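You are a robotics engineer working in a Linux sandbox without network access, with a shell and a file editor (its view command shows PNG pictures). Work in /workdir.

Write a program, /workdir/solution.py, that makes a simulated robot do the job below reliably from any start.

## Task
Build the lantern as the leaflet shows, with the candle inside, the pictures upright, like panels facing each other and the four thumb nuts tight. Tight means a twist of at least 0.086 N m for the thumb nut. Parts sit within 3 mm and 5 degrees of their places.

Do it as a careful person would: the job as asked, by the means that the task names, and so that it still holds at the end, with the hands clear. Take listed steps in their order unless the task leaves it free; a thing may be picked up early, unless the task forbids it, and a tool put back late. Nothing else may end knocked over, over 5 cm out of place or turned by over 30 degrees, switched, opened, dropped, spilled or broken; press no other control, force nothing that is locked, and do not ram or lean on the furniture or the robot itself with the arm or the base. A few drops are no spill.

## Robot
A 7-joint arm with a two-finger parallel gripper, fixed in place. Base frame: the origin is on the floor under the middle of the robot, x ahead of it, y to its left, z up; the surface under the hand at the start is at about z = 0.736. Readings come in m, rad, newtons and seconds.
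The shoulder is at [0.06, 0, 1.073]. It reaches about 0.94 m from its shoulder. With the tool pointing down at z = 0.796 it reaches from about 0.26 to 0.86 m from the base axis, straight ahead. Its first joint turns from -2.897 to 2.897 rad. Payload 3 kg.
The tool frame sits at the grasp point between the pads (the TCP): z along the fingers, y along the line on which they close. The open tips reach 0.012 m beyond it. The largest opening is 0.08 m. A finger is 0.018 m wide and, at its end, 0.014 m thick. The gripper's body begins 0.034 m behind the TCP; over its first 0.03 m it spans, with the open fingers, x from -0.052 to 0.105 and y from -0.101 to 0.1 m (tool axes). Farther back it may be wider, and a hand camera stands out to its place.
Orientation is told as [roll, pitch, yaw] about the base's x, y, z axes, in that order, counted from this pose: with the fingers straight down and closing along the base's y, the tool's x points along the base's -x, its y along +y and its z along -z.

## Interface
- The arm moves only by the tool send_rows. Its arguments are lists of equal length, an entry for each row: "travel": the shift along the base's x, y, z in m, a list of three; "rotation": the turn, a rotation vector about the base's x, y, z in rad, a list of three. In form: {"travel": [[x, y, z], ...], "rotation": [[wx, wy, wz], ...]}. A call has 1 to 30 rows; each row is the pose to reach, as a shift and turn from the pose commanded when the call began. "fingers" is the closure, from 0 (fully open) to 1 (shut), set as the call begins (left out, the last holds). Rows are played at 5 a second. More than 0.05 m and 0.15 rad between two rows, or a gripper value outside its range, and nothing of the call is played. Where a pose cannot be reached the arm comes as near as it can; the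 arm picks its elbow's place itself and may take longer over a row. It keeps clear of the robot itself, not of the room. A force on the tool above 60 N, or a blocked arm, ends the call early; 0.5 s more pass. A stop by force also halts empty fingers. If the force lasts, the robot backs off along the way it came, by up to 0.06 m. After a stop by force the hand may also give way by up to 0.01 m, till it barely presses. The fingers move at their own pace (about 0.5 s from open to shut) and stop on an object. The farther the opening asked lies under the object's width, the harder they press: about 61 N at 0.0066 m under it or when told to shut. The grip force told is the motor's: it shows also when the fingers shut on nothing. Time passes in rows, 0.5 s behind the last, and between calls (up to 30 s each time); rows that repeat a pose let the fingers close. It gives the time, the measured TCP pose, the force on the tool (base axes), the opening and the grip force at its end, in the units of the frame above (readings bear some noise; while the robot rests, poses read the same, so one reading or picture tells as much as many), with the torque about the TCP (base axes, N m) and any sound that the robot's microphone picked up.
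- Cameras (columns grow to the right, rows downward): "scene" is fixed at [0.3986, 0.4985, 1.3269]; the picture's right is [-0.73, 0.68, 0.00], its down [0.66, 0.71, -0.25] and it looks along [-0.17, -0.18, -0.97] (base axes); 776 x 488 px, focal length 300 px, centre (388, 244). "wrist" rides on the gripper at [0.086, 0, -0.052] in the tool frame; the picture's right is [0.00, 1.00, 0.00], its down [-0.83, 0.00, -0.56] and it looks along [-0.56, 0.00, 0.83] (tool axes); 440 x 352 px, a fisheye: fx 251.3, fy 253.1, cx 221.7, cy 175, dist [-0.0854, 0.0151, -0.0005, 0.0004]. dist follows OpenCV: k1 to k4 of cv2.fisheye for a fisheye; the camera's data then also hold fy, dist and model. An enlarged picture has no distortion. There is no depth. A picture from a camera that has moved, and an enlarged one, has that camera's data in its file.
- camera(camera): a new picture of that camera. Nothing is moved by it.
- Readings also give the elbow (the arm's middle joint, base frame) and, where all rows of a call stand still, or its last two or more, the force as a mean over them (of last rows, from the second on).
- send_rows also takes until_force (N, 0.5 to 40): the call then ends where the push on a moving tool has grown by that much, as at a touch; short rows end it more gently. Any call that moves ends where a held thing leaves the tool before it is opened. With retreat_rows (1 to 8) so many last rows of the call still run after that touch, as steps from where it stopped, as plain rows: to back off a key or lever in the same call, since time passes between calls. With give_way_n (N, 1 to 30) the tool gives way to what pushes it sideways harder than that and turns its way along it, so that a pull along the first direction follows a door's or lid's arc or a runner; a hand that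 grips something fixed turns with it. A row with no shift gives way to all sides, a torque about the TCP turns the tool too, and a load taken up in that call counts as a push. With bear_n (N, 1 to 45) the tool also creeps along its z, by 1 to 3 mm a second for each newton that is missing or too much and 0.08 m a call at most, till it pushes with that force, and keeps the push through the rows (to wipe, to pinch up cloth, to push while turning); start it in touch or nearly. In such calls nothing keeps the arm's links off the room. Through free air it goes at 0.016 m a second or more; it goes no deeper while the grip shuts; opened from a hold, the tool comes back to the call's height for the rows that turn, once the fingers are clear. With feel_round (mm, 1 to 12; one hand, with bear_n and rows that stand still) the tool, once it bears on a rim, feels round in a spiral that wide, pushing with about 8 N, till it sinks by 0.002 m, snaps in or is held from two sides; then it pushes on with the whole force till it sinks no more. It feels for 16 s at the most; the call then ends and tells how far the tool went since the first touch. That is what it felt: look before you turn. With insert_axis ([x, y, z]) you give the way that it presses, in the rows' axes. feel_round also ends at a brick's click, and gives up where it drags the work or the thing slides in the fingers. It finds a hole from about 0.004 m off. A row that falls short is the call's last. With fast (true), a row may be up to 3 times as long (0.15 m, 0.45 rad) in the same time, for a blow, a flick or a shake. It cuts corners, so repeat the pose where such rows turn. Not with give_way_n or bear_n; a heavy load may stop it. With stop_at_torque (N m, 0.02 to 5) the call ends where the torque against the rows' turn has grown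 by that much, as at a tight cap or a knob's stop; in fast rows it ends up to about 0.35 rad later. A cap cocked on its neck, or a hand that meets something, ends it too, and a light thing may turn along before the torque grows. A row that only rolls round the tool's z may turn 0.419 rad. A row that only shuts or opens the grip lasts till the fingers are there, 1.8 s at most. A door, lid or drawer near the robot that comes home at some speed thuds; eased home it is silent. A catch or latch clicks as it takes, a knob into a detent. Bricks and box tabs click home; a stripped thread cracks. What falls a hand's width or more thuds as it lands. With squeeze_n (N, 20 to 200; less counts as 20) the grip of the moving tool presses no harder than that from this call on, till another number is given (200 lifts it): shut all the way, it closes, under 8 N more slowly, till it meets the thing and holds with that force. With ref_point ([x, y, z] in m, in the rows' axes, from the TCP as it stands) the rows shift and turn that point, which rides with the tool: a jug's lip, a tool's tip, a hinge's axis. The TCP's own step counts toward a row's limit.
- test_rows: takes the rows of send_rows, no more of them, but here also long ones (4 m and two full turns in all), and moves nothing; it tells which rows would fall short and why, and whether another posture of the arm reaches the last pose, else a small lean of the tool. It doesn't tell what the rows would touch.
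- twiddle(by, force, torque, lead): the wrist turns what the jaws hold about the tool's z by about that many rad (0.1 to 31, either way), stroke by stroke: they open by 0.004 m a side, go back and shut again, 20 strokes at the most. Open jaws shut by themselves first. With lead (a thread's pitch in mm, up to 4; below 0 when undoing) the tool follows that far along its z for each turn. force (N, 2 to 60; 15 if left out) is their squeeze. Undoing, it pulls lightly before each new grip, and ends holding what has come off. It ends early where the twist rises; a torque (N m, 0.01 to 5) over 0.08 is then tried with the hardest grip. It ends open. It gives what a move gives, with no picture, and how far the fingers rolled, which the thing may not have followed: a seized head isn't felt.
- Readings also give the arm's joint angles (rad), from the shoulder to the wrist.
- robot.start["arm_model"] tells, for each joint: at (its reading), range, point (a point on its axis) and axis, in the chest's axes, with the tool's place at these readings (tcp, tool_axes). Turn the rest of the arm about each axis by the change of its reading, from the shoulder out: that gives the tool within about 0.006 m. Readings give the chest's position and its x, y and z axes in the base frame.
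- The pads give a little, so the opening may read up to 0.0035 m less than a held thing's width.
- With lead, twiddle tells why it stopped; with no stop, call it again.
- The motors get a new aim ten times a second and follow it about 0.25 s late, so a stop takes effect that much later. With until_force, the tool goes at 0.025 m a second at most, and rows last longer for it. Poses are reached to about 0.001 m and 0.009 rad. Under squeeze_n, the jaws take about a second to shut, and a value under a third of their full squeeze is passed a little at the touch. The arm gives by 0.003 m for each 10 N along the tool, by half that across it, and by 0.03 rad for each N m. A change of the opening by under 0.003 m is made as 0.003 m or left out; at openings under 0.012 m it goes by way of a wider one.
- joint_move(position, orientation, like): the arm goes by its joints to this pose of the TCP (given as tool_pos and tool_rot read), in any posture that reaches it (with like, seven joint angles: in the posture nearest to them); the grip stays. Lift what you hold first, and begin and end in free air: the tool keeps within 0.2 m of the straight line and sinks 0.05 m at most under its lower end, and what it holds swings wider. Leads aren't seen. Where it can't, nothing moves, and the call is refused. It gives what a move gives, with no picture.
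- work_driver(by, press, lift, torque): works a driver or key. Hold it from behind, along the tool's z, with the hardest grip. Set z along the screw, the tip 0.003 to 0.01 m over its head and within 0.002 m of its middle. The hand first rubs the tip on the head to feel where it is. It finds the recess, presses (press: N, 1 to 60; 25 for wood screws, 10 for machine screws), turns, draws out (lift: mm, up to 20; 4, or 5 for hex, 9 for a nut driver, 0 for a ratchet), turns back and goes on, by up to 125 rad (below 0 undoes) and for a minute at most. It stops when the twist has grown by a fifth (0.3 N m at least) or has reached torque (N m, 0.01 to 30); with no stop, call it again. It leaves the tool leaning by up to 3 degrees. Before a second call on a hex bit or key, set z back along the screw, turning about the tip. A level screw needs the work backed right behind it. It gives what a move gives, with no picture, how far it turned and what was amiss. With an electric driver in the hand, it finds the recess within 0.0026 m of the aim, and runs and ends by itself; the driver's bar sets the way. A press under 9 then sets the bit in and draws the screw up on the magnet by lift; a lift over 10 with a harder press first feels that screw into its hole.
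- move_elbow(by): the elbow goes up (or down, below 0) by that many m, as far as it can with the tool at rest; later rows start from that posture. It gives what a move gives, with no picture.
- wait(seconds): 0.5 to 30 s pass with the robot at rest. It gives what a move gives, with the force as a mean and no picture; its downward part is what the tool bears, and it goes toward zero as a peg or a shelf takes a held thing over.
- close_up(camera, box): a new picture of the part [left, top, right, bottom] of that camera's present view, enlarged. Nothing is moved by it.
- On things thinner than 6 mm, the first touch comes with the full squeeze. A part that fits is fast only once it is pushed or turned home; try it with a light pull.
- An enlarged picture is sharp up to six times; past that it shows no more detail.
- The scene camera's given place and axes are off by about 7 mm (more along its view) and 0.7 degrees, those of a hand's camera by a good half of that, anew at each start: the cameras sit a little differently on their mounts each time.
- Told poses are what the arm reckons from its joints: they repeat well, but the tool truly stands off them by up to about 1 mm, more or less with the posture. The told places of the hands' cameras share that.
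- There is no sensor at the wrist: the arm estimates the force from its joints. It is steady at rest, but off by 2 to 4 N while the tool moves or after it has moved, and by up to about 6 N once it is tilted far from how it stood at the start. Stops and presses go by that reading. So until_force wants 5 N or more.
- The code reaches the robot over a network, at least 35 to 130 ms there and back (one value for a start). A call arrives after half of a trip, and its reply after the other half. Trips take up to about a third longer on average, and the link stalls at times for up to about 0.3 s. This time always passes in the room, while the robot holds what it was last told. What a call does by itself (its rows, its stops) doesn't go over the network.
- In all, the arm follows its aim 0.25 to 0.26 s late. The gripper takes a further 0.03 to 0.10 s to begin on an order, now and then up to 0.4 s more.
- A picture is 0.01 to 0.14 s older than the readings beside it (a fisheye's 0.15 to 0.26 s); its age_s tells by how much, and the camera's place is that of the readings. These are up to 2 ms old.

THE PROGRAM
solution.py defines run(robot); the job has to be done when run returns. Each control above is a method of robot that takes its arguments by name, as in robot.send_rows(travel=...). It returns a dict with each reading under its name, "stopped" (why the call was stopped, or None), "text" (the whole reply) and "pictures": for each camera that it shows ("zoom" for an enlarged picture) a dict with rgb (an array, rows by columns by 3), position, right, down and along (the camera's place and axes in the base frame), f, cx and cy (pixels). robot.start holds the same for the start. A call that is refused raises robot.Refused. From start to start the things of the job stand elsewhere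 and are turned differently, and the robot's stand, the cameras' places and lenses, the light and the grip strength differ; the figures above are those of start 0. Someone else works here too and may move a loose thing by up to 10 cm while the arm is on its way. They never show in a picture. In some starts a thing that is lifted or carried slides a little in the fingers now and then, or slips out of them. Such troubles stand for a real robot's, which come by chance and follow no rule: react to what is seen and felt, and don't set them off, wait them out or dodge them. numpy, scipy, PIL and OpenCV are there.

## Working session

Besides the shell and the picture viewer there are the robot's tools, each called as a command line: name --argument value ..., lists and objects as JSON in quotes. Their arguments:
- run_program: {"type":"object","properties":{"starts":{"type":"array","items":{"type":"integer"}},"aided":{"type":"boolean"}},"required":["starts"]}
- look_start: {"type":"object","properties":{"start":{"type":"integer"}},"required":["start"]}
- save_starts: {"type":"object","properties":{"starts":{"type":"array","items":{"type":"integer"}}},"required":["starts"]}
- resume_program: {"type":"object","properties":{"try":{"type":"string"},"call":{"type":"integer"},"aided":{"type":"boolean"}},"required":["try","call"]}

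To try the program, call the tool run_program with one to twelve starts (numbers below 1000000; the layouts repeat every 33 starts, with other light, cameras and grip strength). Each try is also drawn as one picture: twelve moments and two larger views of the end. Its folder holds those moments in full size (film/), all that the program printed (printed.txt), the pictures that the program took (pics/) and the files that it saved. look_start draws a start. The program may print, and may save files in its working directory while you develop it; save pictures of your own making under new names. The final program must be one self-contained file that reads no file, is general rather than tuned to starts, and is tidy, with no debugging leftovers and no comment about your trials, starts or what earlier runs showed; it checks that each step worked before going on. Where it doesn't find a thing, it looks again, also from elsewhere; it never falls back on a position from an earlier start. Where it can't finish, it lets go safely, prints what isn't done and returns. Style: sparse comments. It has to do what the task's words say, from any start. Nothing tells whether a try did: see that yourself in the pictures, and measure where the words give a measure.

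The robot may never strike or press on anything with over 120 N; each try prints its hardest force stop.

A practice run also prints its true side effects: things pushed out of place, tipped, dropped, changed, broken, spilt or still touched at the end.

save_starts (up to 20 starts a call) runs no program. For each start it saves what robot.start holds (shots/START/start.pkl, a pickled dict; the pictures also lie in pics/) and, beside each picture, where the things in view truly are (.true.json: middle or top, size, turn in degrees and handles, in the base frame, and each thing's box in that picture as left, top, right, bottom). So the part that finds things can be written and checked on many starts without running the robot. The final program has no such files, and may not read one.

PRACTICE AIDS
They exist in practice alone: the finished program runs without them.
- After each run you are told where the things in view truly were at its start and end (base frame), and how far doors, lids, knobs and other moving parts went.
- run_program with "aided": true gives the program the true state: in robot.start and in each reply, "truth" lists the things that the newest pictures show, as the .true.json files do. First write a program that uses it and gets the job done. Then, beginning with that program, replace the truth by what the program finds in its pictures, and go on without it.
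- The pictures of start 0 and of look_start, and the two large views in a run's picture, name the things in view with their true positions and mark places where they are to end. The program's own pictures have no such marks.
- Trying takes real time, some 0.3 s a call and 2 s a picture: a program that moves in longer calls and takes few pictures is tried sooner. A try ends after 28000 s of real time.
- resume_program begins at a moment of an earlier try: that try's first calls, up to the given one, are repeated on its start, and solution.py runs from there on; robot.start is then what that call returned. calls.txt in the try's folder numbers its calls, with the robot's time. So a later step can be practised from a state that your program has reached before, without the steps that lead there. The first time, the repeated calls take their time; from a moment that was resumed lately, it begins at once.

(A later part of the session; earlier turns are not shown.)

```bash
cd /workdir; ls; ls src dev; wc -l src/*.py; cat dev/build.sh
```

```text
__pycache__
dev
pics
runs
scenes
shots
solution.py
src
start0
v
dev:
build.sh
e0.py
e1.py
e2.py
e3.py
e4.py
e5.py
hooks.py
lay.py
ld.py
lib0.py
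mont.py
off.py
sf.py
t1.py
t10.py
t11.py
t2.py
t3.py
t4.py
t5.py
t6.py
t7.py
t8.py
t9.py
viz.py

src:
10_geom.py
20_arm.py
25_fit.py
27_parts.py
30_calib.py
35_hunt.py
40_room.py
45_scene.py
50_hand.py
60_build.py
  109 src/10_geom.py
  261 src/20_arm.py
  202 src/25_fit.py
  101 src/27_parts.py
   43 src/30_calib.py
   80 src/35_hunt.py
   97 src/40_room.py
  229 src/45_scene.py
  191 src/50_hand.py
  220 src/60_build.py
 1533 total
#!/bin/sh
cd /workdir
if [ -z "$1" ]; then cat src/*.py > solution.py; else cat src/*.py dev/hooks.py dev/$1.py > solution.py; fi
python3 -m py_compile solution.py
```

```bash
cd /workdir; cat src/00*.py src/10_geom.py src/20_arm.py
```

```text
import contextlib
import copy
import itertools
from functools import cache, cached_property

import cv2
import numpy as np
from scipy import ndimage
from scipy.optimize import least_squares
from scipy.spatial import ConvexHull, cKDTree
from scipy.spatial.transform import Rotation

UP = np.array([0.0, 0.0, 1.0])
QUARTER = np.pi / 2


class Trouble(Exception):
    """A step did not work out."""


# ---------------------------------------------------------------- geometry

def unit(v):
    v = np.asarray(v, float)
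    return v / (np.linalg.norm(v, axis=-1, keepdims=True) + 1e-12)


def norm(v):
    return np.linalg.norm(v, axis=-1)


def wrap(angle, period=2 * np.pi):
    return (angle + period / 2) % period - period / 2


def turn(vector):
    return cv2.Rodrigues(np.asarray(vector, float))[0]


def turn_of(matrix):
    return Rotation.from_matrix(matrix).as_rotvec()


def heading(angle):
    return np.array([np.cos(angle), np.sin(angle), 0.0])


def bearing(v):
    return np.arctan2(v[1], v[0])


def swing(a, b):
    """The shortest turn that takes direction a to direction b, as a rotation vector."""
    axis = np.cross(a, b)
    return unit(axis) * np.arctan2(norm(axis), np.dot(a, b))


def grid(*axes):
    return np.stack(np.meshgrid(*axes, indexing="ij"), -1).reshape(-1, len(axes)).astype(float)


class Pose:
    def __init__(self, p=(0, 0, 0), R=None):
        self.p = np.array(p, float)
        self.R = np.eye(3) if R is None else np.array(R, float)

    def __matmul__(self, other):
        return Pose(self.out(other.p), self.R @ other.R)

    def out(self, points):
        return np.asarray(points, float) @ self.R.T + self.p

    def into(self, points):
        return (np.asarray(points, float) - self.p) @ self.R

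    def inv(self):
        return Pose(-self.p @ self.R, self.R.T)

    def shifted(self, d):
        return Pose(self.p + d, self.R)

    def raised(self, dz):
        return self.shifted(UP * dz)

    def at_height(self, z):
        return self.raised(z - self.p[2])

    def turned(self, vector, about=None):
        about = self.p if about is None else about
        R = turn(vector)
        return Pose(about + R @ (self.p - about), R @ self.R)

    @property
    def axis(self):
        return self.R[:, 2]

    @property
    def yaw(self):
        return bearing(self.R[:, 0])

    @property
    def tilt(self):
        return np.arccos(np.clip(self.R[2, 2], -1, 1))


def upright(p, yaw=0.0):
    return Pose(p, turn(UP * yaw))


# ---------------------------------------------------------------- arm and hand camera

SHOULDER = np.array([0.06, 0.0, 1.073])
TOOL_DOWN = np.diag([-1.0, 1.0, -1.0])
UPPER_ARM, FOREARM = 0.3266, 0.3928
ROLL_MIDDLE, ROLL_HALF = 0.785, 2.86
MOUNT = Pose([0.0862, 0, -0.0525], turn([0, -0.5969, 0]) @ turn(UP * QUARTER))


def tool_pose(p, yaw, lean=(0, 0, 0)):
    """The hand camera looks along yaw; lean is a rotation vector that tips the tool."""
    return Pose(p, turn(lean) @ turn(UP * yaw) @ TOOL_DOWN)


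def yaw_and_lean(tool):
    """Inverse of tool_pose, with the yaw on the branch that the last joint can reach."""
    lean = swing(-UP, tool.axis)
    yaw = bearing(-(turn(-lean) @ tool.R)[:, 0])
    middle = bearing(tool.p - SHOULDER) + ROLL_MIDDLE
    return middle + wrap(yaw - middle), lean


def posture(tool):
    """With the elbow up: wrist, elbow, the last joint's angle from mid range and the forearm's twist."""
    flange = tool.out([0, 0, -0.207])
    side = unit(flange - SHOULDER + 0.01 * UP)
    for _ in range(4):
        side = unit(side - (side @ tool.axis) * tool.axis)
        wrist, roll = flange - 0.088 * side, np.arctan2(-side @ tool.R[:, 1], -side @ tool.R[:, 0])
        span = wrist - SHOULDER
        ahead, length = heading(bearing(span)), np.clip(norm(span), 0.1, UPPER_ARM + FOREARM - 1e-4)
        dip = np.arccos((FOREARM ** 2 + length ** 2 - UPPER_ARM ** 2) / (2 * FOREARM * length))
        slope = np.arctan2(span[2], span @ ahead) - dip
        forearm = np.cos(slope - 0.212) * ahead + np.sin(slope - 0.212) * UP
        over = unit(UP - forearm[2] * forearm + 0.05 * ahead)
        straight = forearm @ tool.axis > 0.96
        side = over if straight else forearm
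    elbow = wrist - FOREARM * (np.cos(slope) * ahead + np.sin(slope) * UP)
    twist = 0 if straight else np.arctan2(abs(ahead[0] * tool.axis[1] - ahead[1] * tool.axis[0]), -over @ tool.axis)
    return wrist, elbow, wrap(roll - ROLL_MIDDLE), twist


def effort(tool):
    """Grows from zero as the arm nears its limits, and is infinite beyond them."""
    wrist, _, roll, twist = posture(tool)
    stretch, roll_limit = norm(wrist - SHOULDER), ROLL_HALF - 0.12 if tool.axis[2] < -0.94 else 1.8
    if not 0.24 < stretch < 0.712 or abs(roll) > roll_limit or twist > 1.8 or norm((tool.p - SHOULDER)[:2]) < 0.29:
        return np.inf
    return 10 * max(0, stretch - 0.675, 0.35 - stretch) + max(0, abs(roll) - roll_limit + 0.45) + max(0, twist - 1.5)


def within_reach(tool):
    for _ in range(3):
        excess = norm(posture(tool)[0] - SHOULDER) - 0.716
        if excess > 0:
            tool = tool.shifted(-excess * heading(bearing(tool.p - SHOULDER)))
    return tool


def between(start, goal, step):
    """Poses that lead from start to goal, gently at both ends."""
    (yaw0, lean0), (yaw1, lean1) = yaw_and_lean(start), yaw_and_lean(goal)
    angle = np.hypot(yaw1 - yaw0, norm(lean1 - lean0))
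    count = int(1.4 * max(norm(goal.p - start.p) / step, angle / 0.12)) + 1
    times = np.arange(1, count + 1) / count
    return [within_reach(tool_pose(start.p + t * (goal.p - start.p), yaw0 + t * (yaw1 - yaw0), lean0 + t * (lean1 - lean0)))
            for t in times - 0.08 * np.sin(2 * np.pi * times)]


class View:
    """A pinhole picture with the pose of its camera."""

    def __init__(self, picture, correction=Pose()):
        self.rgb = np.ascontiguousarray(picture["rgb"], np.uint8)
        self.f = picture["f"]
        self.centre = np.array([picture["cx"], picture["cy"]]) - 0.5
        axes = np.array([picture["right"], picture["down"], picture["along"]]).T
        self.told = Pose(picture["position"], Rotation.from_matrix(axes).as_matrix())
        self.eye = self.told @ correction
        self.tool = self.told @ MOUNT.inv()
        self.opening = 0.08

    def project(self, points):
        c = self.eye.into(points)
        return c[..., :2] / np.maximum(c[..., 2:], 1e-3) * self.f + self.centre

    def rays(self, pixels):
        flat = (np.asarray(pixels, float) - self.centre) / self.f
        return unit(np.concatenate([flat, np.ones_like(flat[..., :1])], -1)) @ self.eye.R.T

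    def on_level(self, pixels, z):
        rays = self.rays(pixels)
        return self.eye.p + rays * (z - self.eye.p[2]) / np.minimum(rays[..., 2:], -1e-3)

    def covers(self, pixels, margin=1):
        return np.all((pixels >= margin) & (pixels <= np.array(self.rgb.shape[1::-1]) - 1 - margin), -1)

    def colours(self, points):
        column, row = np.moveaxis(np.clip(np.rint(self.project(points)), 0, len(self.rgb) - 1).astype(int), -1, 0)
        return self.smooth[row, column]

    def in_hand(self):
        """The same picture, placed in the tool's frame."""
        view = copy.copy(self)
        view.eye, view.tool = self.tool.inv() @ self.eye, Pose()
        return view

    @cached_property
    def smooth(self):
        return cv2.GaussianBlur(self.rgb.astype(np.float32), (0, 0), 0.9)

    @cached_property
    def edges(self):
        """Edge points to a fraction of a pixel, and the angles of their normals."""
        image = np.sqrt(self.smooth + 60)
        gx, gy = cv2.Scharr(image, -1, 1, 0) / 32, cv2.Scharr(image, -1, 0, 1) / 32
        xx, xy, yy = (gx * gx).sum(2), (gx * gy).sum(2), (gy * gy).sum(2)
        strength = np.sqrt((xx + yy + np.hypot(xx - yy, 2 * xy)) / 2)
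        at = np.argwhere(strength > max(0.04, 3.3 * np.percentile(strength, 25))).T
        peak, angle = strength[tuple(at)], np.arctan2(2 * xy, xx - yy)[tuple(at)] / 2
        step = np.array([np.sin(angle), np.cos(angle)])
        ahead, behind = (ndimage.map_coordinates(strength, at + s * step, order=1, cval=99) for s in (1, -1))
        keep = (peak > ahead) & (peak >= behind)
        ridges = np.zeros(strength.shape, np.uint8)
        ridges[tuple(at[:, keep])] = 1
        chain = cv2.connectedComponents(ridges)[1][tuple(at)]
        keep &= np.bincount(chain, peak)[chain] > 0.7
        shift = (ahead - behind)[keep] / (2 * (2 * peak - ahead - behind)[keep])
        return (at[:, keep] + shift * step[:, keep]).T[:, ::-1], angle[keep]

    @cached_property
    def edge_maps(self):
        """For eight directions, each pixel's distance to the nearest such edge point and its number."""
        pixels, angle = self.edges
        column, row = np.rint(pixels).astype(int).T
        distance, number = [], []
        for direction in np.arange(8) * np.pi / 8:
            chosen = np.flatnonzero(np.abs(wrap(angle - direction, np.pi)) < 0.4)
            owner = np.full(self.rgb.shape[:2], -1, np.int32)
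            owner[row[chosen], column[chosen]] = chosen
            far, label = cv2.distanceTransformWithLabels(np.uint8(owner < 0), cv2.DIST_L2, 5, labelType=cv2.DIST_LABEL_PIXEL)
            distance.append(np.minimum(far, 999).astype(np.float16))
            number.append(np.r_[0, owner[owner >= 0]].astype(np.uint16)[label])
        return np.array(distance), np.array(number)


class Arm:
    def __init__(self, robot):
        self.robot = robot
        self.lens = robot.start["pictures"]["wrist"]
        self.correction = Pose()
        self.note(robot.start)
        self.aim = self.tool

    def note(self, reply):
        self.reply = reply
        self.tool = Pose(reply["tool_pos"], Rotation.from_euler("xyz", reply["tool_rot"]).as_matrix() @ TOOL_DOWN)
        self.opening = reply["grip_width"]

    def rows(self, poses):
        return dict(travel=[(q.p - self.aim.p).tolist() for q in poses],
                    rotation=[turn_of(q.R @ self.aim.R.T).tolist() for q in poses])

    def play(self, poses, **options):
        for i in range(0, len(poses), 30):
            batch = poses[i:i + 30]
            self.note(self.robot.send_rows(**self.rows(batch), **options))
            if self.reply["stopped"]:
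                self.aim = self.tool
                return self.reply["stopped"]
            self.aim = batch[-1]
        return None

    def move(self, *goals, step=0.04, rest=0, **options):
        poses = [pose for a, b in zip((self.aim,) + goals, goals) for pose in between(a, b, step)]
        return self.play(poses + poses[-1:] * rest, **options)

    def glide(self, *goals, step=0.04):
        """Moves through free air and comes to rest."""
        stopped = self.move(*goals, step=step, rest=4)
        if not stopped and (norm(self.tool.p - self.aim.p) > 0.0015 or norm(turn_of(self.tool.R @ self.aim.R.T)) > 0.015):
            self.aim = self.locate()
            stopped = self.move(goals[-1], rest=4)
        if stopped:
            raise Trouble("the arm was stopped on its way")

    def align(self, goal, points, tolerance):
        """Tries aims near the goal and keeps the one that puts these points of the tool best."""
        aim, tried = goal, []
        for _ in range(6):
            if self.move(aim, step=0.02, rest=4):
                raise Trouble("the arm was stopped on its way")
            tool = self.locate()
            miss, twist = tool.out(points) - goal.out(points), turn_of(goal.R @ tool.R.T)
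            tried.append((norm(miss * [1, 1, 0.2]).max(), aim))
            if tried[-1][0] < tolerance:
                return
            twist *= 0.6 * (np.abs(twist) > 0.004)
            miss = tool.turned(twist).out(points) - goal.out(points)
            aim = aim.turned(twist).shifted(-0.6 * miss.mean(0))
        self.move(min(tried, key=lambda t: t[0])[1], rest=4)
        self.locate()

    def lower(self, z, force=9):
        """Goes straight down to that height and tells whether it touched something before."""
        start, lag = self.aim, self.aim.p[2] - self.tool.p[2]
        touched = self.move(start.at_height(z + lag), step=0.02, rest=2, until_force=force)
        if touched:
            self.aim = start.at_height(self.tool.p[2])
        return bool(touched)

    def feel(self, radius):
        self.play([self.aim] * 2, bear_n=8, feel_round=radius, insert_axis=[0, 0, -1])
        self.aim = self.locate()

    def twiddle(self, by, force, torque, lead):
        """Turns what is between the jaws and tells whether that torque was reached."""
        self.note(self.robot.twiddle(by=float(by), force=force, torque=torque, lead=float(np.sign(by)) * lead * 1000))
        self.aim = self.locate()
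        return "torque asked" in (self.reply["stopped"] or "")

    def raise_elbow(self):
        if norm(self.reply["elbow"] - posture(self.tool)[1]) > 0.1:
            with contextlib.suppress(self.robot.Refused):
                self.note(self.robot.move_elbow(by=0.2))

    def open_to(self, width):
        self.move(self.aim, rest=2, fingers=max(0, 1 - width / 0.08))

    def shut(self, squeeze):
        self.move(self.aim, rest=5, fingers=1, squeeze_n=squeeze)

    def lens_pixel(self, flat):
        radius = norm(flat) + 1e-9
        angle = np.arctan(radius)
        bent = angle * (1 + sum(k * angle ** (2 * i + 2) for i, k in enumerate(self.lens["dist"])))
        return flat * bent / radius * [self.lens["f"], self.lens["fy"]] + [self.lens["cx"], self.lens["cy"]]

    def shoot(self, box):
        reply = self.robot.close_up(camera="wrist", box=[int(b) for b in box])
        view = View(reply["pictures"]["zoom"], self.correction)
        view.opening = self.opening
        self.tool = view.tool
        return view

    def locate(self):
        """A picture tells the tool's pose more finely than the readings do."""
        return self.shoot([180, 120, 260, 200]).tool

    def look(self, points, margin=0.01):
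        """An enlarged picture of the hand camera that shows these points."""
        c = (self.tool @ MOUNT @ self.correction).into(np.atleast_2d(points))
        depth = np.maximum(c[:, 2:], 0.03)
        low, high = ((c[:, :2] - margin) / depth).min(0), ((c[:, :2] + margin) / depth).max(0)
        middle, half = (low + high) / 2, np.maximum((high - low) / 2, 0.14)
        k = np.array([self.lens_pixel(middle + half * s) for s in grid([-1, 1], [-1, 1])])
        left, top = np.clip([k[:2, 0].max(), k[::2, 1].max()], 0, [400, 312])
        right, bottom = np.clip([k[2:, 0].min(), k[1::2, 1].min()], [left + 30, top + 30], [440, 352])
        return self.shoot(np.round([left, top, right, bottom]))

cat: 'src/00*.py': No such file or directory
```

```bash
cd /workdir; cat src/25_fit.py src/27_parts.py src/30_calib.py src/35_hunt.py
```

```text
# ---------------------------------------------------------------- shapes and their fit to pictures

SQUARE = np.array([[1, 1, 0], [-1, 1, 0], [-1, -1, 0], [1, -1, 0]], float)


def circle(radius, z, count=24):
    return np.array([radius * heading(a) + z * UP for a in np.arange(count) * 2 * np.pi / count])


class Shape:
    """Sampled edges, turned surfaces with moving outlines, and convex solids that hide things."""

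    def __init__(self, spacing):
        self.spacing = spacing
        self.points, self.tangents = np.zeros((0, 3)), np.zeros((0, 3))
        self.turned = np.zeros((0, 5))
        self.solids = []

    def line(self, a, b, spacing=None):
        a, b = np.array(a, float), np.array(b, float)
        count = max(2, round(norm(b - a) / (spacing or self.spacing)))
        self.points = np.vstack([self.points, a + np.outer((np.arange(count) + 0.5) / count, b - a)])
        self.tangents = np.vstack([self.tangents, np.tile(unit(b - a), (count, 1))])

    def loop(self, corners, spacing=None):
        for a, b in zip(corners, np.roll(corners, -1, 0)):
            self.line(a, b, spacing)

    def ring(self, radius, z, count, at=(0, 0, 0)):
        self.points = np.vstack([self.points, circle(radius, z, count) + at])
        self.tangents = np.vstack([self.tangents, np.cross(UP, circle(1, 0, count))])

    def solid(self, corners):
        self.solids.append((np.array(corners), np.unique(ConvexHull(corners).equations.round(7), axis=0)))

    def block(self, low, high):
        self.solid(grid(*zip(low, high)))

    def box(self, half, height, at=Pose()):
        foot, top = at.out(SQUARE * half), at.out(SQUARE * half + UP * height)
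        self.loop(top)
        self.loop(foot)
        for a, b in zip(foot, top):
            self.line(a, b)
        self.solid(np.vstack([foot, top]))
        return self

    def lathe(self, profile, at=(0, 0, 0), spacing=None):
        for (r0, z0), (r1, z1) in zip(profile, profile[1:]):
            count = round((z1 - z0) / (spacing or self.spacing))
            for t in (np.arange(count) + 0.5) / max(count, 1):
                row = [at[0], at[1], z0 + t * (z1 - z0), r0 + t * (r1 - r0), (r1 - r0) / (z1 - z0)]
                self.turned = np.vstack([self.turned, row])
        self.solid(np.vstack([circle(r, z, 16) for r, z in profile]) + at)

    @cached_property
    def corners(self):
        return np.vstack([corners for corners, _ in self.solids])

    @cached_property
    def middle(self):
        return (self.corners.min(0) + self.corners.max(0)) / 2

    def outline(self, eye):
        centre, radius, slope = self.turned[:, :3], self.turned[:, 3:4], self.turned[:, 4:]
        sight = (eye - centre) * [1, 1, 0]
        cosine = (radius + slope * (eye[2] - centre[:, 2:])) / (norm(sight)[:, None] + 1e-9)
        seen = np.abs(cosine[:, 0]) < 0.95
        points, tangents = [self.points], [self.tangents]
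        for side in (1, -1):
            outward = cosine * unit(sight) + side * np.sqrt(np.abs(1 - cosine ** 2)) * np.cross(UP, unit(sight))
            points.append((centre + radius * outward)[seen])
            tangents.append(unit(UP + slope * outward)[seen])
        return np.vstack(points), np.vstack(tangents)

    def holds(self, point, margin):
        return any((planes[:, :3] @ point + planes[:, 3]).max() < margin for _, planes in self.solids)

    def hides(self, points, eye, margin):
        hidden = np.zeros(len(points), bool)
        for _, planes in self.solids:
            start = points @ planes[:, :3].T + planes[:, 3] - margin
            rate = (eye - points) @ planes[:, :3].T + 1e-12
            cut = -start / rate
            hidden |= np.where(rate < 0, cut, 0).max(1, initial=0) < np.where(rate > 0, cut, 1).min(1, initial=1)
        return hidden


def finger_shape():
    shape = Shape(0)
    shape.block([-0.009, 0, -0.006], [0.009, 0.0125, 0.0122])
    shape.solid(np.vstack([grid([-0.0105, 0.0105], [0.007, 0.015], [0.003]), grid([-0.0105, 0.0105], [0.012, 0.027], [-0.02, -0.04])]))
    return shape


FINGER = finger_shape()


def in_sight(view, points, others=()):
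    """Which points lie in the picture, behind neither the hand nor the other (shape, pose) pairs."""
    seen = view.covers(view.project(points), 3)
    local, eye = view.tool.into(points), view.tool.into(view.eye.p)
    seen &= local[:, 2] - eye[2] > 0.33 * (eye[0] - local[:, 0])
    gap = np.array([0, view.opening / 2, 0])
    for mirror in ([1, 1, 1], [1, -1, 1]):
        seen[seen] = ~FINGER.hides(local[seen] * mirror - gap, eye * mirror - gap, 0.0008)
    for shape, pose in others:
        seen[seen] = ~shape.hides(pose.into(points[seen]), pose.into(view.eye.p), 0.0005)
    return seen


def freedoms(x=0.0, y=0.0, z=0.0, rx=0.0, ry=0.0, rz=0.0):
    """How far a thing may be shifted and turned, along the axes that its pose is given in."""
    sizes = np.array([x, y, z, rx, ry, rz])
    return np.diag(sizes)[sizes > 0]


class Trace:
    """A shape's visible edge samples in one view."""

    def __init__(self, shape, pose, view, others):
        eye = pose.into(view.eye.p)
        points, tangents = shape.outline(eye)
        seen = ~shape.hides(points, eye, -0.00005) & in_sight(view, pose.out(points), others)
        seen &= norm(np.cross(tangents, unit(points - eye))) > 0.2
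        self.view, self.points, self.tangents = view, points[seen], tangents[seen]

    def place(self, pose, free, pivot):
        view, world = self.view, pose.out(self.points)
        self.pixels = view.project(world)
        self.normals = unit(view.project(pose.out(self.points + 1e-5 * self.tangents)) - self.pixels) @ [[0, 1], [-1, 0]]
        self.bins = np.rint(bearing(self.normals.T) * 8 / np.pi).astype(int) % 8
        self.scale = view.f / view.eye.into(world)[:, 2]
        flow = free[:, None, :3] + np.cross(free[:, None, 3:], self.points - pivot)
        self.flow = (view.project(pose.out(self.points + 1e-3 * flow)) - self.pixels) * 1e3

    def look_up(self, table, pixels):
        column, row = np.moveaxis(np.clip(np.rint(pixels), 0, table.shape[1] - 1).astype(np.int32), -1, 0)
        return table[self.bins, row, column]

    def votes(self, steps, tolerance):
        distance = self.look_up(self.view.edge_maps[0], self.pixels + np.tensordot(steps, self.flow, 1))
        return np.maximum(0, 1 - distance / (1.5 + tolerance * self.scale)).sum(-1)

    def misses(self):
        offset = self.view.edges[0][self.look_up(self.view.edge_maps[1], self.pixels)] - self.pixels
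        across = np.sum(offset * self.normals, 1)
        return across, np.maximum(np.abs(across), norm(offset) - 1.5)


def best_of(fits):
    return max(fits, key=lambda result: result[1], default=(None, 0.0))


def fit(shape, pose, views, free, others=(), pivot=(0, 0, 0), step=0.0015, tries=4):
    """The pose within the given freedoms that best explains the edges seen, and the share it explains."""
    pivot, free = np.array(pivot, float), np.c_[free[:, :3] @ pose.R, free[:, 3:] @ pose.R]

    def moved(start, amounts):
        twist = amounts @ free
        return start @ Pose().turned(twist[3:], pivot).shifted(twist[:3])

    def traces_at(at):
        return [t for t in (Trace(shape, at, view, others) for view in views) if len(t.points) and len(t.view.edges[1])]

    def refine(at):
        traces = traces_at(at)
        if sum(len(t.points) for t in traces) < 8:
            return at, 0.0
        for tolerance in step * np.array([1.2, 1.2, 0.8, 0.5, 0.3, 0.2, 0.2]):
            matrix, vector, hits = np.eye(len(free)) * 0.5, np.zeros(len(free)), []
            for t in traces:
                t.place(at, free, pivot)
                across, distance = t.misses()
                weight = np.maximum(0, 1 - (distance / (1.3 + tolerance * t.scale)) ** 2) ** 2
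                slope = np.sum(t.flow * t.normals, 2)
                matrix += (slope * weight) @ slope.T
                vector += (slope * weight) @ across
                hits.append(weight)
            at = moved(at, np.linalg.solve(matrix, vector))
        return at, np.concatenate(hits).mean()

    traces = traces_at(pose)
    if not traces:
        return pose, 0.0
    lever = np.vstack([t.points for t in traces]) - pivot
    spans = np.array([np.percentile(norm(f[:3] + np.cross(f[3:], lever)), 80) for f in free])
    while np.prod(2 * np.rint(spans / step) + 1) > 30000:
        step *= 1.15
    steps = grid(*[np.linspace(-1, 1, 2 * n + 1) * (n > 0) for n in np.rint(spans / step).astype(int)])
    votes = np.zeros(len(steps))
    for t in traces:
        t.place(pose, free, pivot)
        votes += np.concatenate([t.votes(steps[i:i + 2000], step) for i in range(0, len(steps), 2000)])
    results = []
    while len(results) < tries and votes.max() >= 0:
        best = steps[votes.argmax()]
        results.append(refine(moved(pose, best)))
        votes[norm((steps - best) * spans) < 1.9 * step] = -1
    return best_of(results)


# ---------------------------------------------------------------- the parts, each with its origin under its middle

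PLATE, SEAT, ROD_TOP = 0.024, 0.020, 0.162
RODS = SQUARE * 0.052
POST_LENGTH, PANEL_HEIGHT, ROOF_PLATE, BOARD = 0.125, 0.12, 0.008, 0.008
PANEL_HALF = np.array([0.045, 0.0015, 0])
NUT_RADIUS, NUT_BODY = 0.009, 0.016


def base_shape():
    shape = Shape(0.008).box(0.07, PLATE)
    shape.ring(0.02, PLATE, 32)
    for rod in RODS:
        shape.loop(rod + SQUARE * 0.0106 + UP * PLATE, 0.004)
        shape.lathe([(0.0028, PLATE), (0.0028, 0.152)], rod)
        shape.lathe([(0.003, 0.152), (0.003, 0.161), (0.002, ROD_TOP)], rod, 0.003)
        shape.ring(0.002, ROD_TOP, 10, rod)
    return shape


def post_shape():
    shape = Shape(0.012)
    side = [[0.01, -0.01, 0], [0.01, -0.0021, 0], [0.0058, -0.0021, 0], [0.0058, 0.0021, 0], [0.01, 0.0021, 0]]
    section = np.vstack([upright([0, 0, 0], k * QUARTER).out(side) for k in range(4)])
    for z in (0, POST_LENGTH):
        shape.loop(section + UP * z, 0.002)
        shape.ring(0.0033, z, 16)
    for corner in section[np.abs(section).max(1) > 0.009]:
        shape.line(corner, corner + UP * POST_LENGTH)
    shape.block([-0.0058, -0.0058, 0], [0.0058, 0.0058, POST_LENGTH])
    for corner in SQUARE:
        shape.block(corner * 0.0021, corner * 0.01 + UP * POST_LENGTH)
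    return shape


def panel_shape():
    shape = Shape(0.005).box(PANEL_HALF, PANEL_HEIGHT)
    for corner in grid([-PANEL_HALF[0], PANEL_HALF[0]], [0.001], [0, PANEL_HEIGHT]):
        shape.line(corner, corner * [1, -1, 1], 0.0002)
    return shape


def roof_shape():
    shape = Shape(0.006).box(0.07, ROOF_PLATE)
    for rod in RODS:
        shape.ring(0.0036, ROOF_PLATE, 16, rod)
    shape.ring(0.036, ROOF_PLATE, 24)
    shape.solid(np.vstack([circle(0.035, ROOF_PLATE, 12), circle(0.008, 0.02, 12)]))
    shape.lathe([(0.01, 0.027), (0.012, 0.029), (0.012, 0.042), (0.01, 0.045)], spacing=0.006)
    return shape


def candle_shape():
    shape = Shape(0.004)
    shape.lathe([(0.019, 0), (0.019, 0.047)])
    shape.ring(0.019, 0.0, 32)
    shape.ring(0.0187, 0.048, 24)
    shape.ring(0.016, 0.0485, 16)
    shape.lathe([(0.0021, 0.047), (0.0042, 0.053), (0.001, 0.066)])
    return shape


def pads_shape():
    shape = Shape(0.0005)
    for side in (1, -1):
        for a, b in ([(0.0083, -0.005), (0.0083, 0.0095)], [(0.001, 0.0099), (0.0125, 0.01)], [(0.007, -0.0056), (0.0125, -0.0056)]):
            shape.line(*[[0.00875, side * y, z] for y, z in (a, b)])
    return shape


def nut_shape():
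    shape = Shape(0.0015)
    shape.lathe([(NUT_RADIUS, 0), (NUT_RADIUS, NUT_BODY), (0.0036, 0.021)])
    shape.lathe([(0.0036, 0.021), (0.0017, 0.024)])
    shape.ring(NUT_RADIUS, 0, 32)
    shape.ring(0.0032, 0, 10)
    shape.ring(NUT_RADIUS, NUT_BODY, 24)
    shape.ring(0.0017, 0.024, 6)
    return shape


RACK_ROWS = np.arange(4) * 0.045 - 0.0675
RACK_POSTS = [Pose([-0.067, y, BOARD]) for y in RACK_ROWS]
RACK_PANELS = [Pose([0.035, y + 0.0005, BOARD], turn([0.033, 0, 0])) for y in RACK_ROWS]


def rack_shape(filled):
    shape = Shape(0.012).box(0.09, BOARD)
    for post, panel in zip(RACK_POSTS, RACK_PANELS):
        shape.block(panel.p - [0.04, 0.009, 0], panel.p + [0.04, 0.009, 0.025])
        shape.block(post.p - [0.003, 0.003, 0], post.p + [0.003, 0.003, 0.025])
        if filled:
            shape.box(0.01, POST_LENGTH, post)
            shape.box(PANEL_HALF, PANEL_HEIGHT, panel)
    return shape


BASE, POST, ROOF, CANDLE, NUT, PADS = base_shape(), post_shape(), roof_shape(), candle_shape(), nut_shape(), pads_shape()
PANEL, RACK, FULL_RACK = panel_shape(), rack_shape(False), rack_shape(True)


# ---------------------------------------------------------------- camera calibration

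def feature_pairs(views):
    """Matched features of all pairs of views, as view numbers and rays in the camera's axes."""
    sift = cv2.SIFT_create(700, contrastThreshold=0.015, enable_precise_upscale=True)
    found, index, rays = [], [], []
    for view in views:
        keys, codes = sift.detectAndCompute(cv2.cvtColor(view.rgb, cv2.COLOR_RGB2GRAY), None)
        found.append((view.rays(np.reshape([k.pt for k in keys], (-1, 2))) @ view.eye.R, codes))
    for i, j in itertools.combinations(range(len(views)), 2):
        if norm(views[i].eye.p - views[j].eye.p) > 0.05 and min(len(found[i][0]), len(found[j][0])) > 5:
            for best, second in cv2.BFMatcher().knnMatch(found[i][1], found[j][1], k=2):
                if best.distance < 0.75 * second.distance:
                    index.append((i, j))
                    rays.append((found[i][0][best.queryIdx], found[j][0][best.trainIdx]))
    return np.array(index, int).reshape(-1, 2), np.reshape(rays, (-1, 2, 3))


def calibrate(views, pads_view):
    """The camera's offset from its told mount, and the points that the views have in common."""
    pads = PADS.points.mean(0)
    seen, share = fit(PADS, Pose(), [pads_view.in_hand()], freedoms(0.011, 0.011, 0.012), step=0.0007, tries=8)
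    pads_ray = unit(MOUNT.into(seen.out(pads))) * (share > 0.6) / 5e-5
    index, rays = feature_pairs(views)
    places, axes = np.array([v.told.p for v in views])[index], np.array([v.told.R for v in views])[index]

    def meet(x):
        start, way = places + axes @ x[:3], np.einsum("nkij,nkj->nki", axes, rays @ turn(x[3:]).T)
        normal, between = np.cross(way[:, 0], way[:, 1]), start[:, 1] - start[:, 0]
        depth = np.sum(np.cross(between, way[:, 1]) * normal, 1) / (norm(normal) ** 2 + 1e-9)
        return np.sum(between * unit(normal), 1), depth, start[:, 0] + depth[:, None] * way[:, 0]

    x = np.zeros(6)
    for gate in (0.025, 0.008, 0.003, 0.0012):
        miss, depth, points = meet(x)
        good = (np.abs(miss) < gate) & (depth > 0.12) & (depth < 0.8)
        if good.sum() < 60:
            raise Trouble("the hand camera could not be calibrated")
        x = least_squares(lambda y: np.r_[np.arcsinh(meet(y)[0][good] / gate * 4),
                                          np.cross(turn(y[3:]) @ pads_ray, MOUNT.into(pads) - y[:3])], x, x_scale=0.001).x
    return Pose(x[:3], turn(x[3:])), meet(x)[2][good]


# ---------------------------------------------------------------- finding things anywhere on the table

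CELL, DIRECTIONS = 0.002, 12


def disc(radius):
    size = 2 * round(radius / CELL) + 1
    return cv2.getStructuringElement(cv2.MORPH_ELLIPSE, (size, size))


class Chart:
    """A square grid over a part of the table."""

    def __init__(self, middle, half):
        self.corner, self.size = middle[:2] - half, round(2 * half / CELL)

    def cells(self, points):
        return np.clip(np.rint((points[..., :2] - self.corner) / CELL), 0, self.size - 1).astype(np.int32)

    def read(self, layer, points):
        cells = self.cells(points)
        return layer[..., cells[..., 1], cells[..., 0]]

    def points(self, z):
        steps = np.arange(self.size) * CELL
        return grid(self.corner[1] + steps, self.corner[0] + steps, [z])[:, [1, 0, 2]]

    def layer(self, values):
        return np.reshape(values, (self.size, self.size) + np.shape(values)[1:])

    def blank(self):
        return np.zeros((self.size, self.size), np.float32)

    def patch(self, corners):
        return cv2.fillConvexPoly(self.blank(), cv2.convexHull(self.cells(corners)), 1)

    def edge_evidence(self, views, z):
        """For each direction and cell, the share of the views that show a level edge at that height."""
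        total, cover = np.zeros((DIRECTIONS, self.size, self.size), np.float32), self.blank()
        for view in views:
            pixels, angle = view.edges
            points = view.on_level(pixels, z)
            along = bearing((view.on_level(pixels + np.c_[-np.sin(angle), np.cos(angle)], z) - points).T)
            for k in range(DIRECTIONS):
                cells, marks = self.cells(points[np.abs(wrap(along - k * np.pi / DIRECTIONS, np.pi)) < 0.27]), self.blank()
                marks[cells[:, 1], cells[:, 0]] = 1
                total[k] += np.minimum(1, 2.5 * cv2.GaussianBlur(marks, (0, 0), 0.9))
            cover += self.patch(view.on_level(grid([0, len(view.rgb)], [0, len(view.rgb)]), z))
        total /= np.maximum(cover, 0.7 * cover.max() + 1e-3)
        return [layer - cv2.blur(layer, (7, 7)) for layer in total]


def hunt(shape, resting, period, views, chart, z, count):
    """Likely poses of a thing that rests like that and looks the same after a turn by period."""
    eye = resting.into(resting.p + UP * 10)
    points, tangents = shape.outline(eye)
    seen = ~shape.hides(points, eye, -0.00005) & (np.abs(tangents @ resting.R[2]) < 0.6)
    chosen = np.flatnonzero(seen)[::1 + seen.sum() // 200]
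    points, tangents = resting.out(points[chosen]), tangents[chosen] @ resting.R.T
    levels = np.rint(points[:, 2] / 0.004)
    evidence = {level: chart.edge_evidence(views, z + points[levels == level, 2].mean())
                for level in set(levels) if np.mean(levels == level) > 0.1}
    pad = int(norm(points[:, :2]).max() / CELL) + 2
    inner = chart.size - 2 * pad
    best, best_yaw = chart.blank(), chart.blank()
    for yaw in np.arange(0, period, 1.8 / pad):
        R, score = turn(UP * yaw), np.zeros((inner, inner), np.float32)
        directions = np.rint(bearing(R @ tangents.T) * DIRECTIONS / np.pi).astype(int) % DIRECTIONS
        for (x, y, _), direction, level in zip(np.rint(points @ R.T / CELL).astype(int) + pad, directions, levels):
            if level in evidence:
                score += evidence[level][direction][y:y + inner, x:x + inner]
        score = np.pad(score, pad)
        best_yaw[score > best] = yaw
        best = np.maximum(best, score)
    peaks = np.flatnonzero((best == cv2.dilate(best, disc(0.012))) & (best > 0))
    places = chart.points(z)
    peaks = peaks[np.argsort(-best.flat[peaks])[:count]]
    return [upright(places[i], best_yaw.flat[i]) @ resting for i in peaks]
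```

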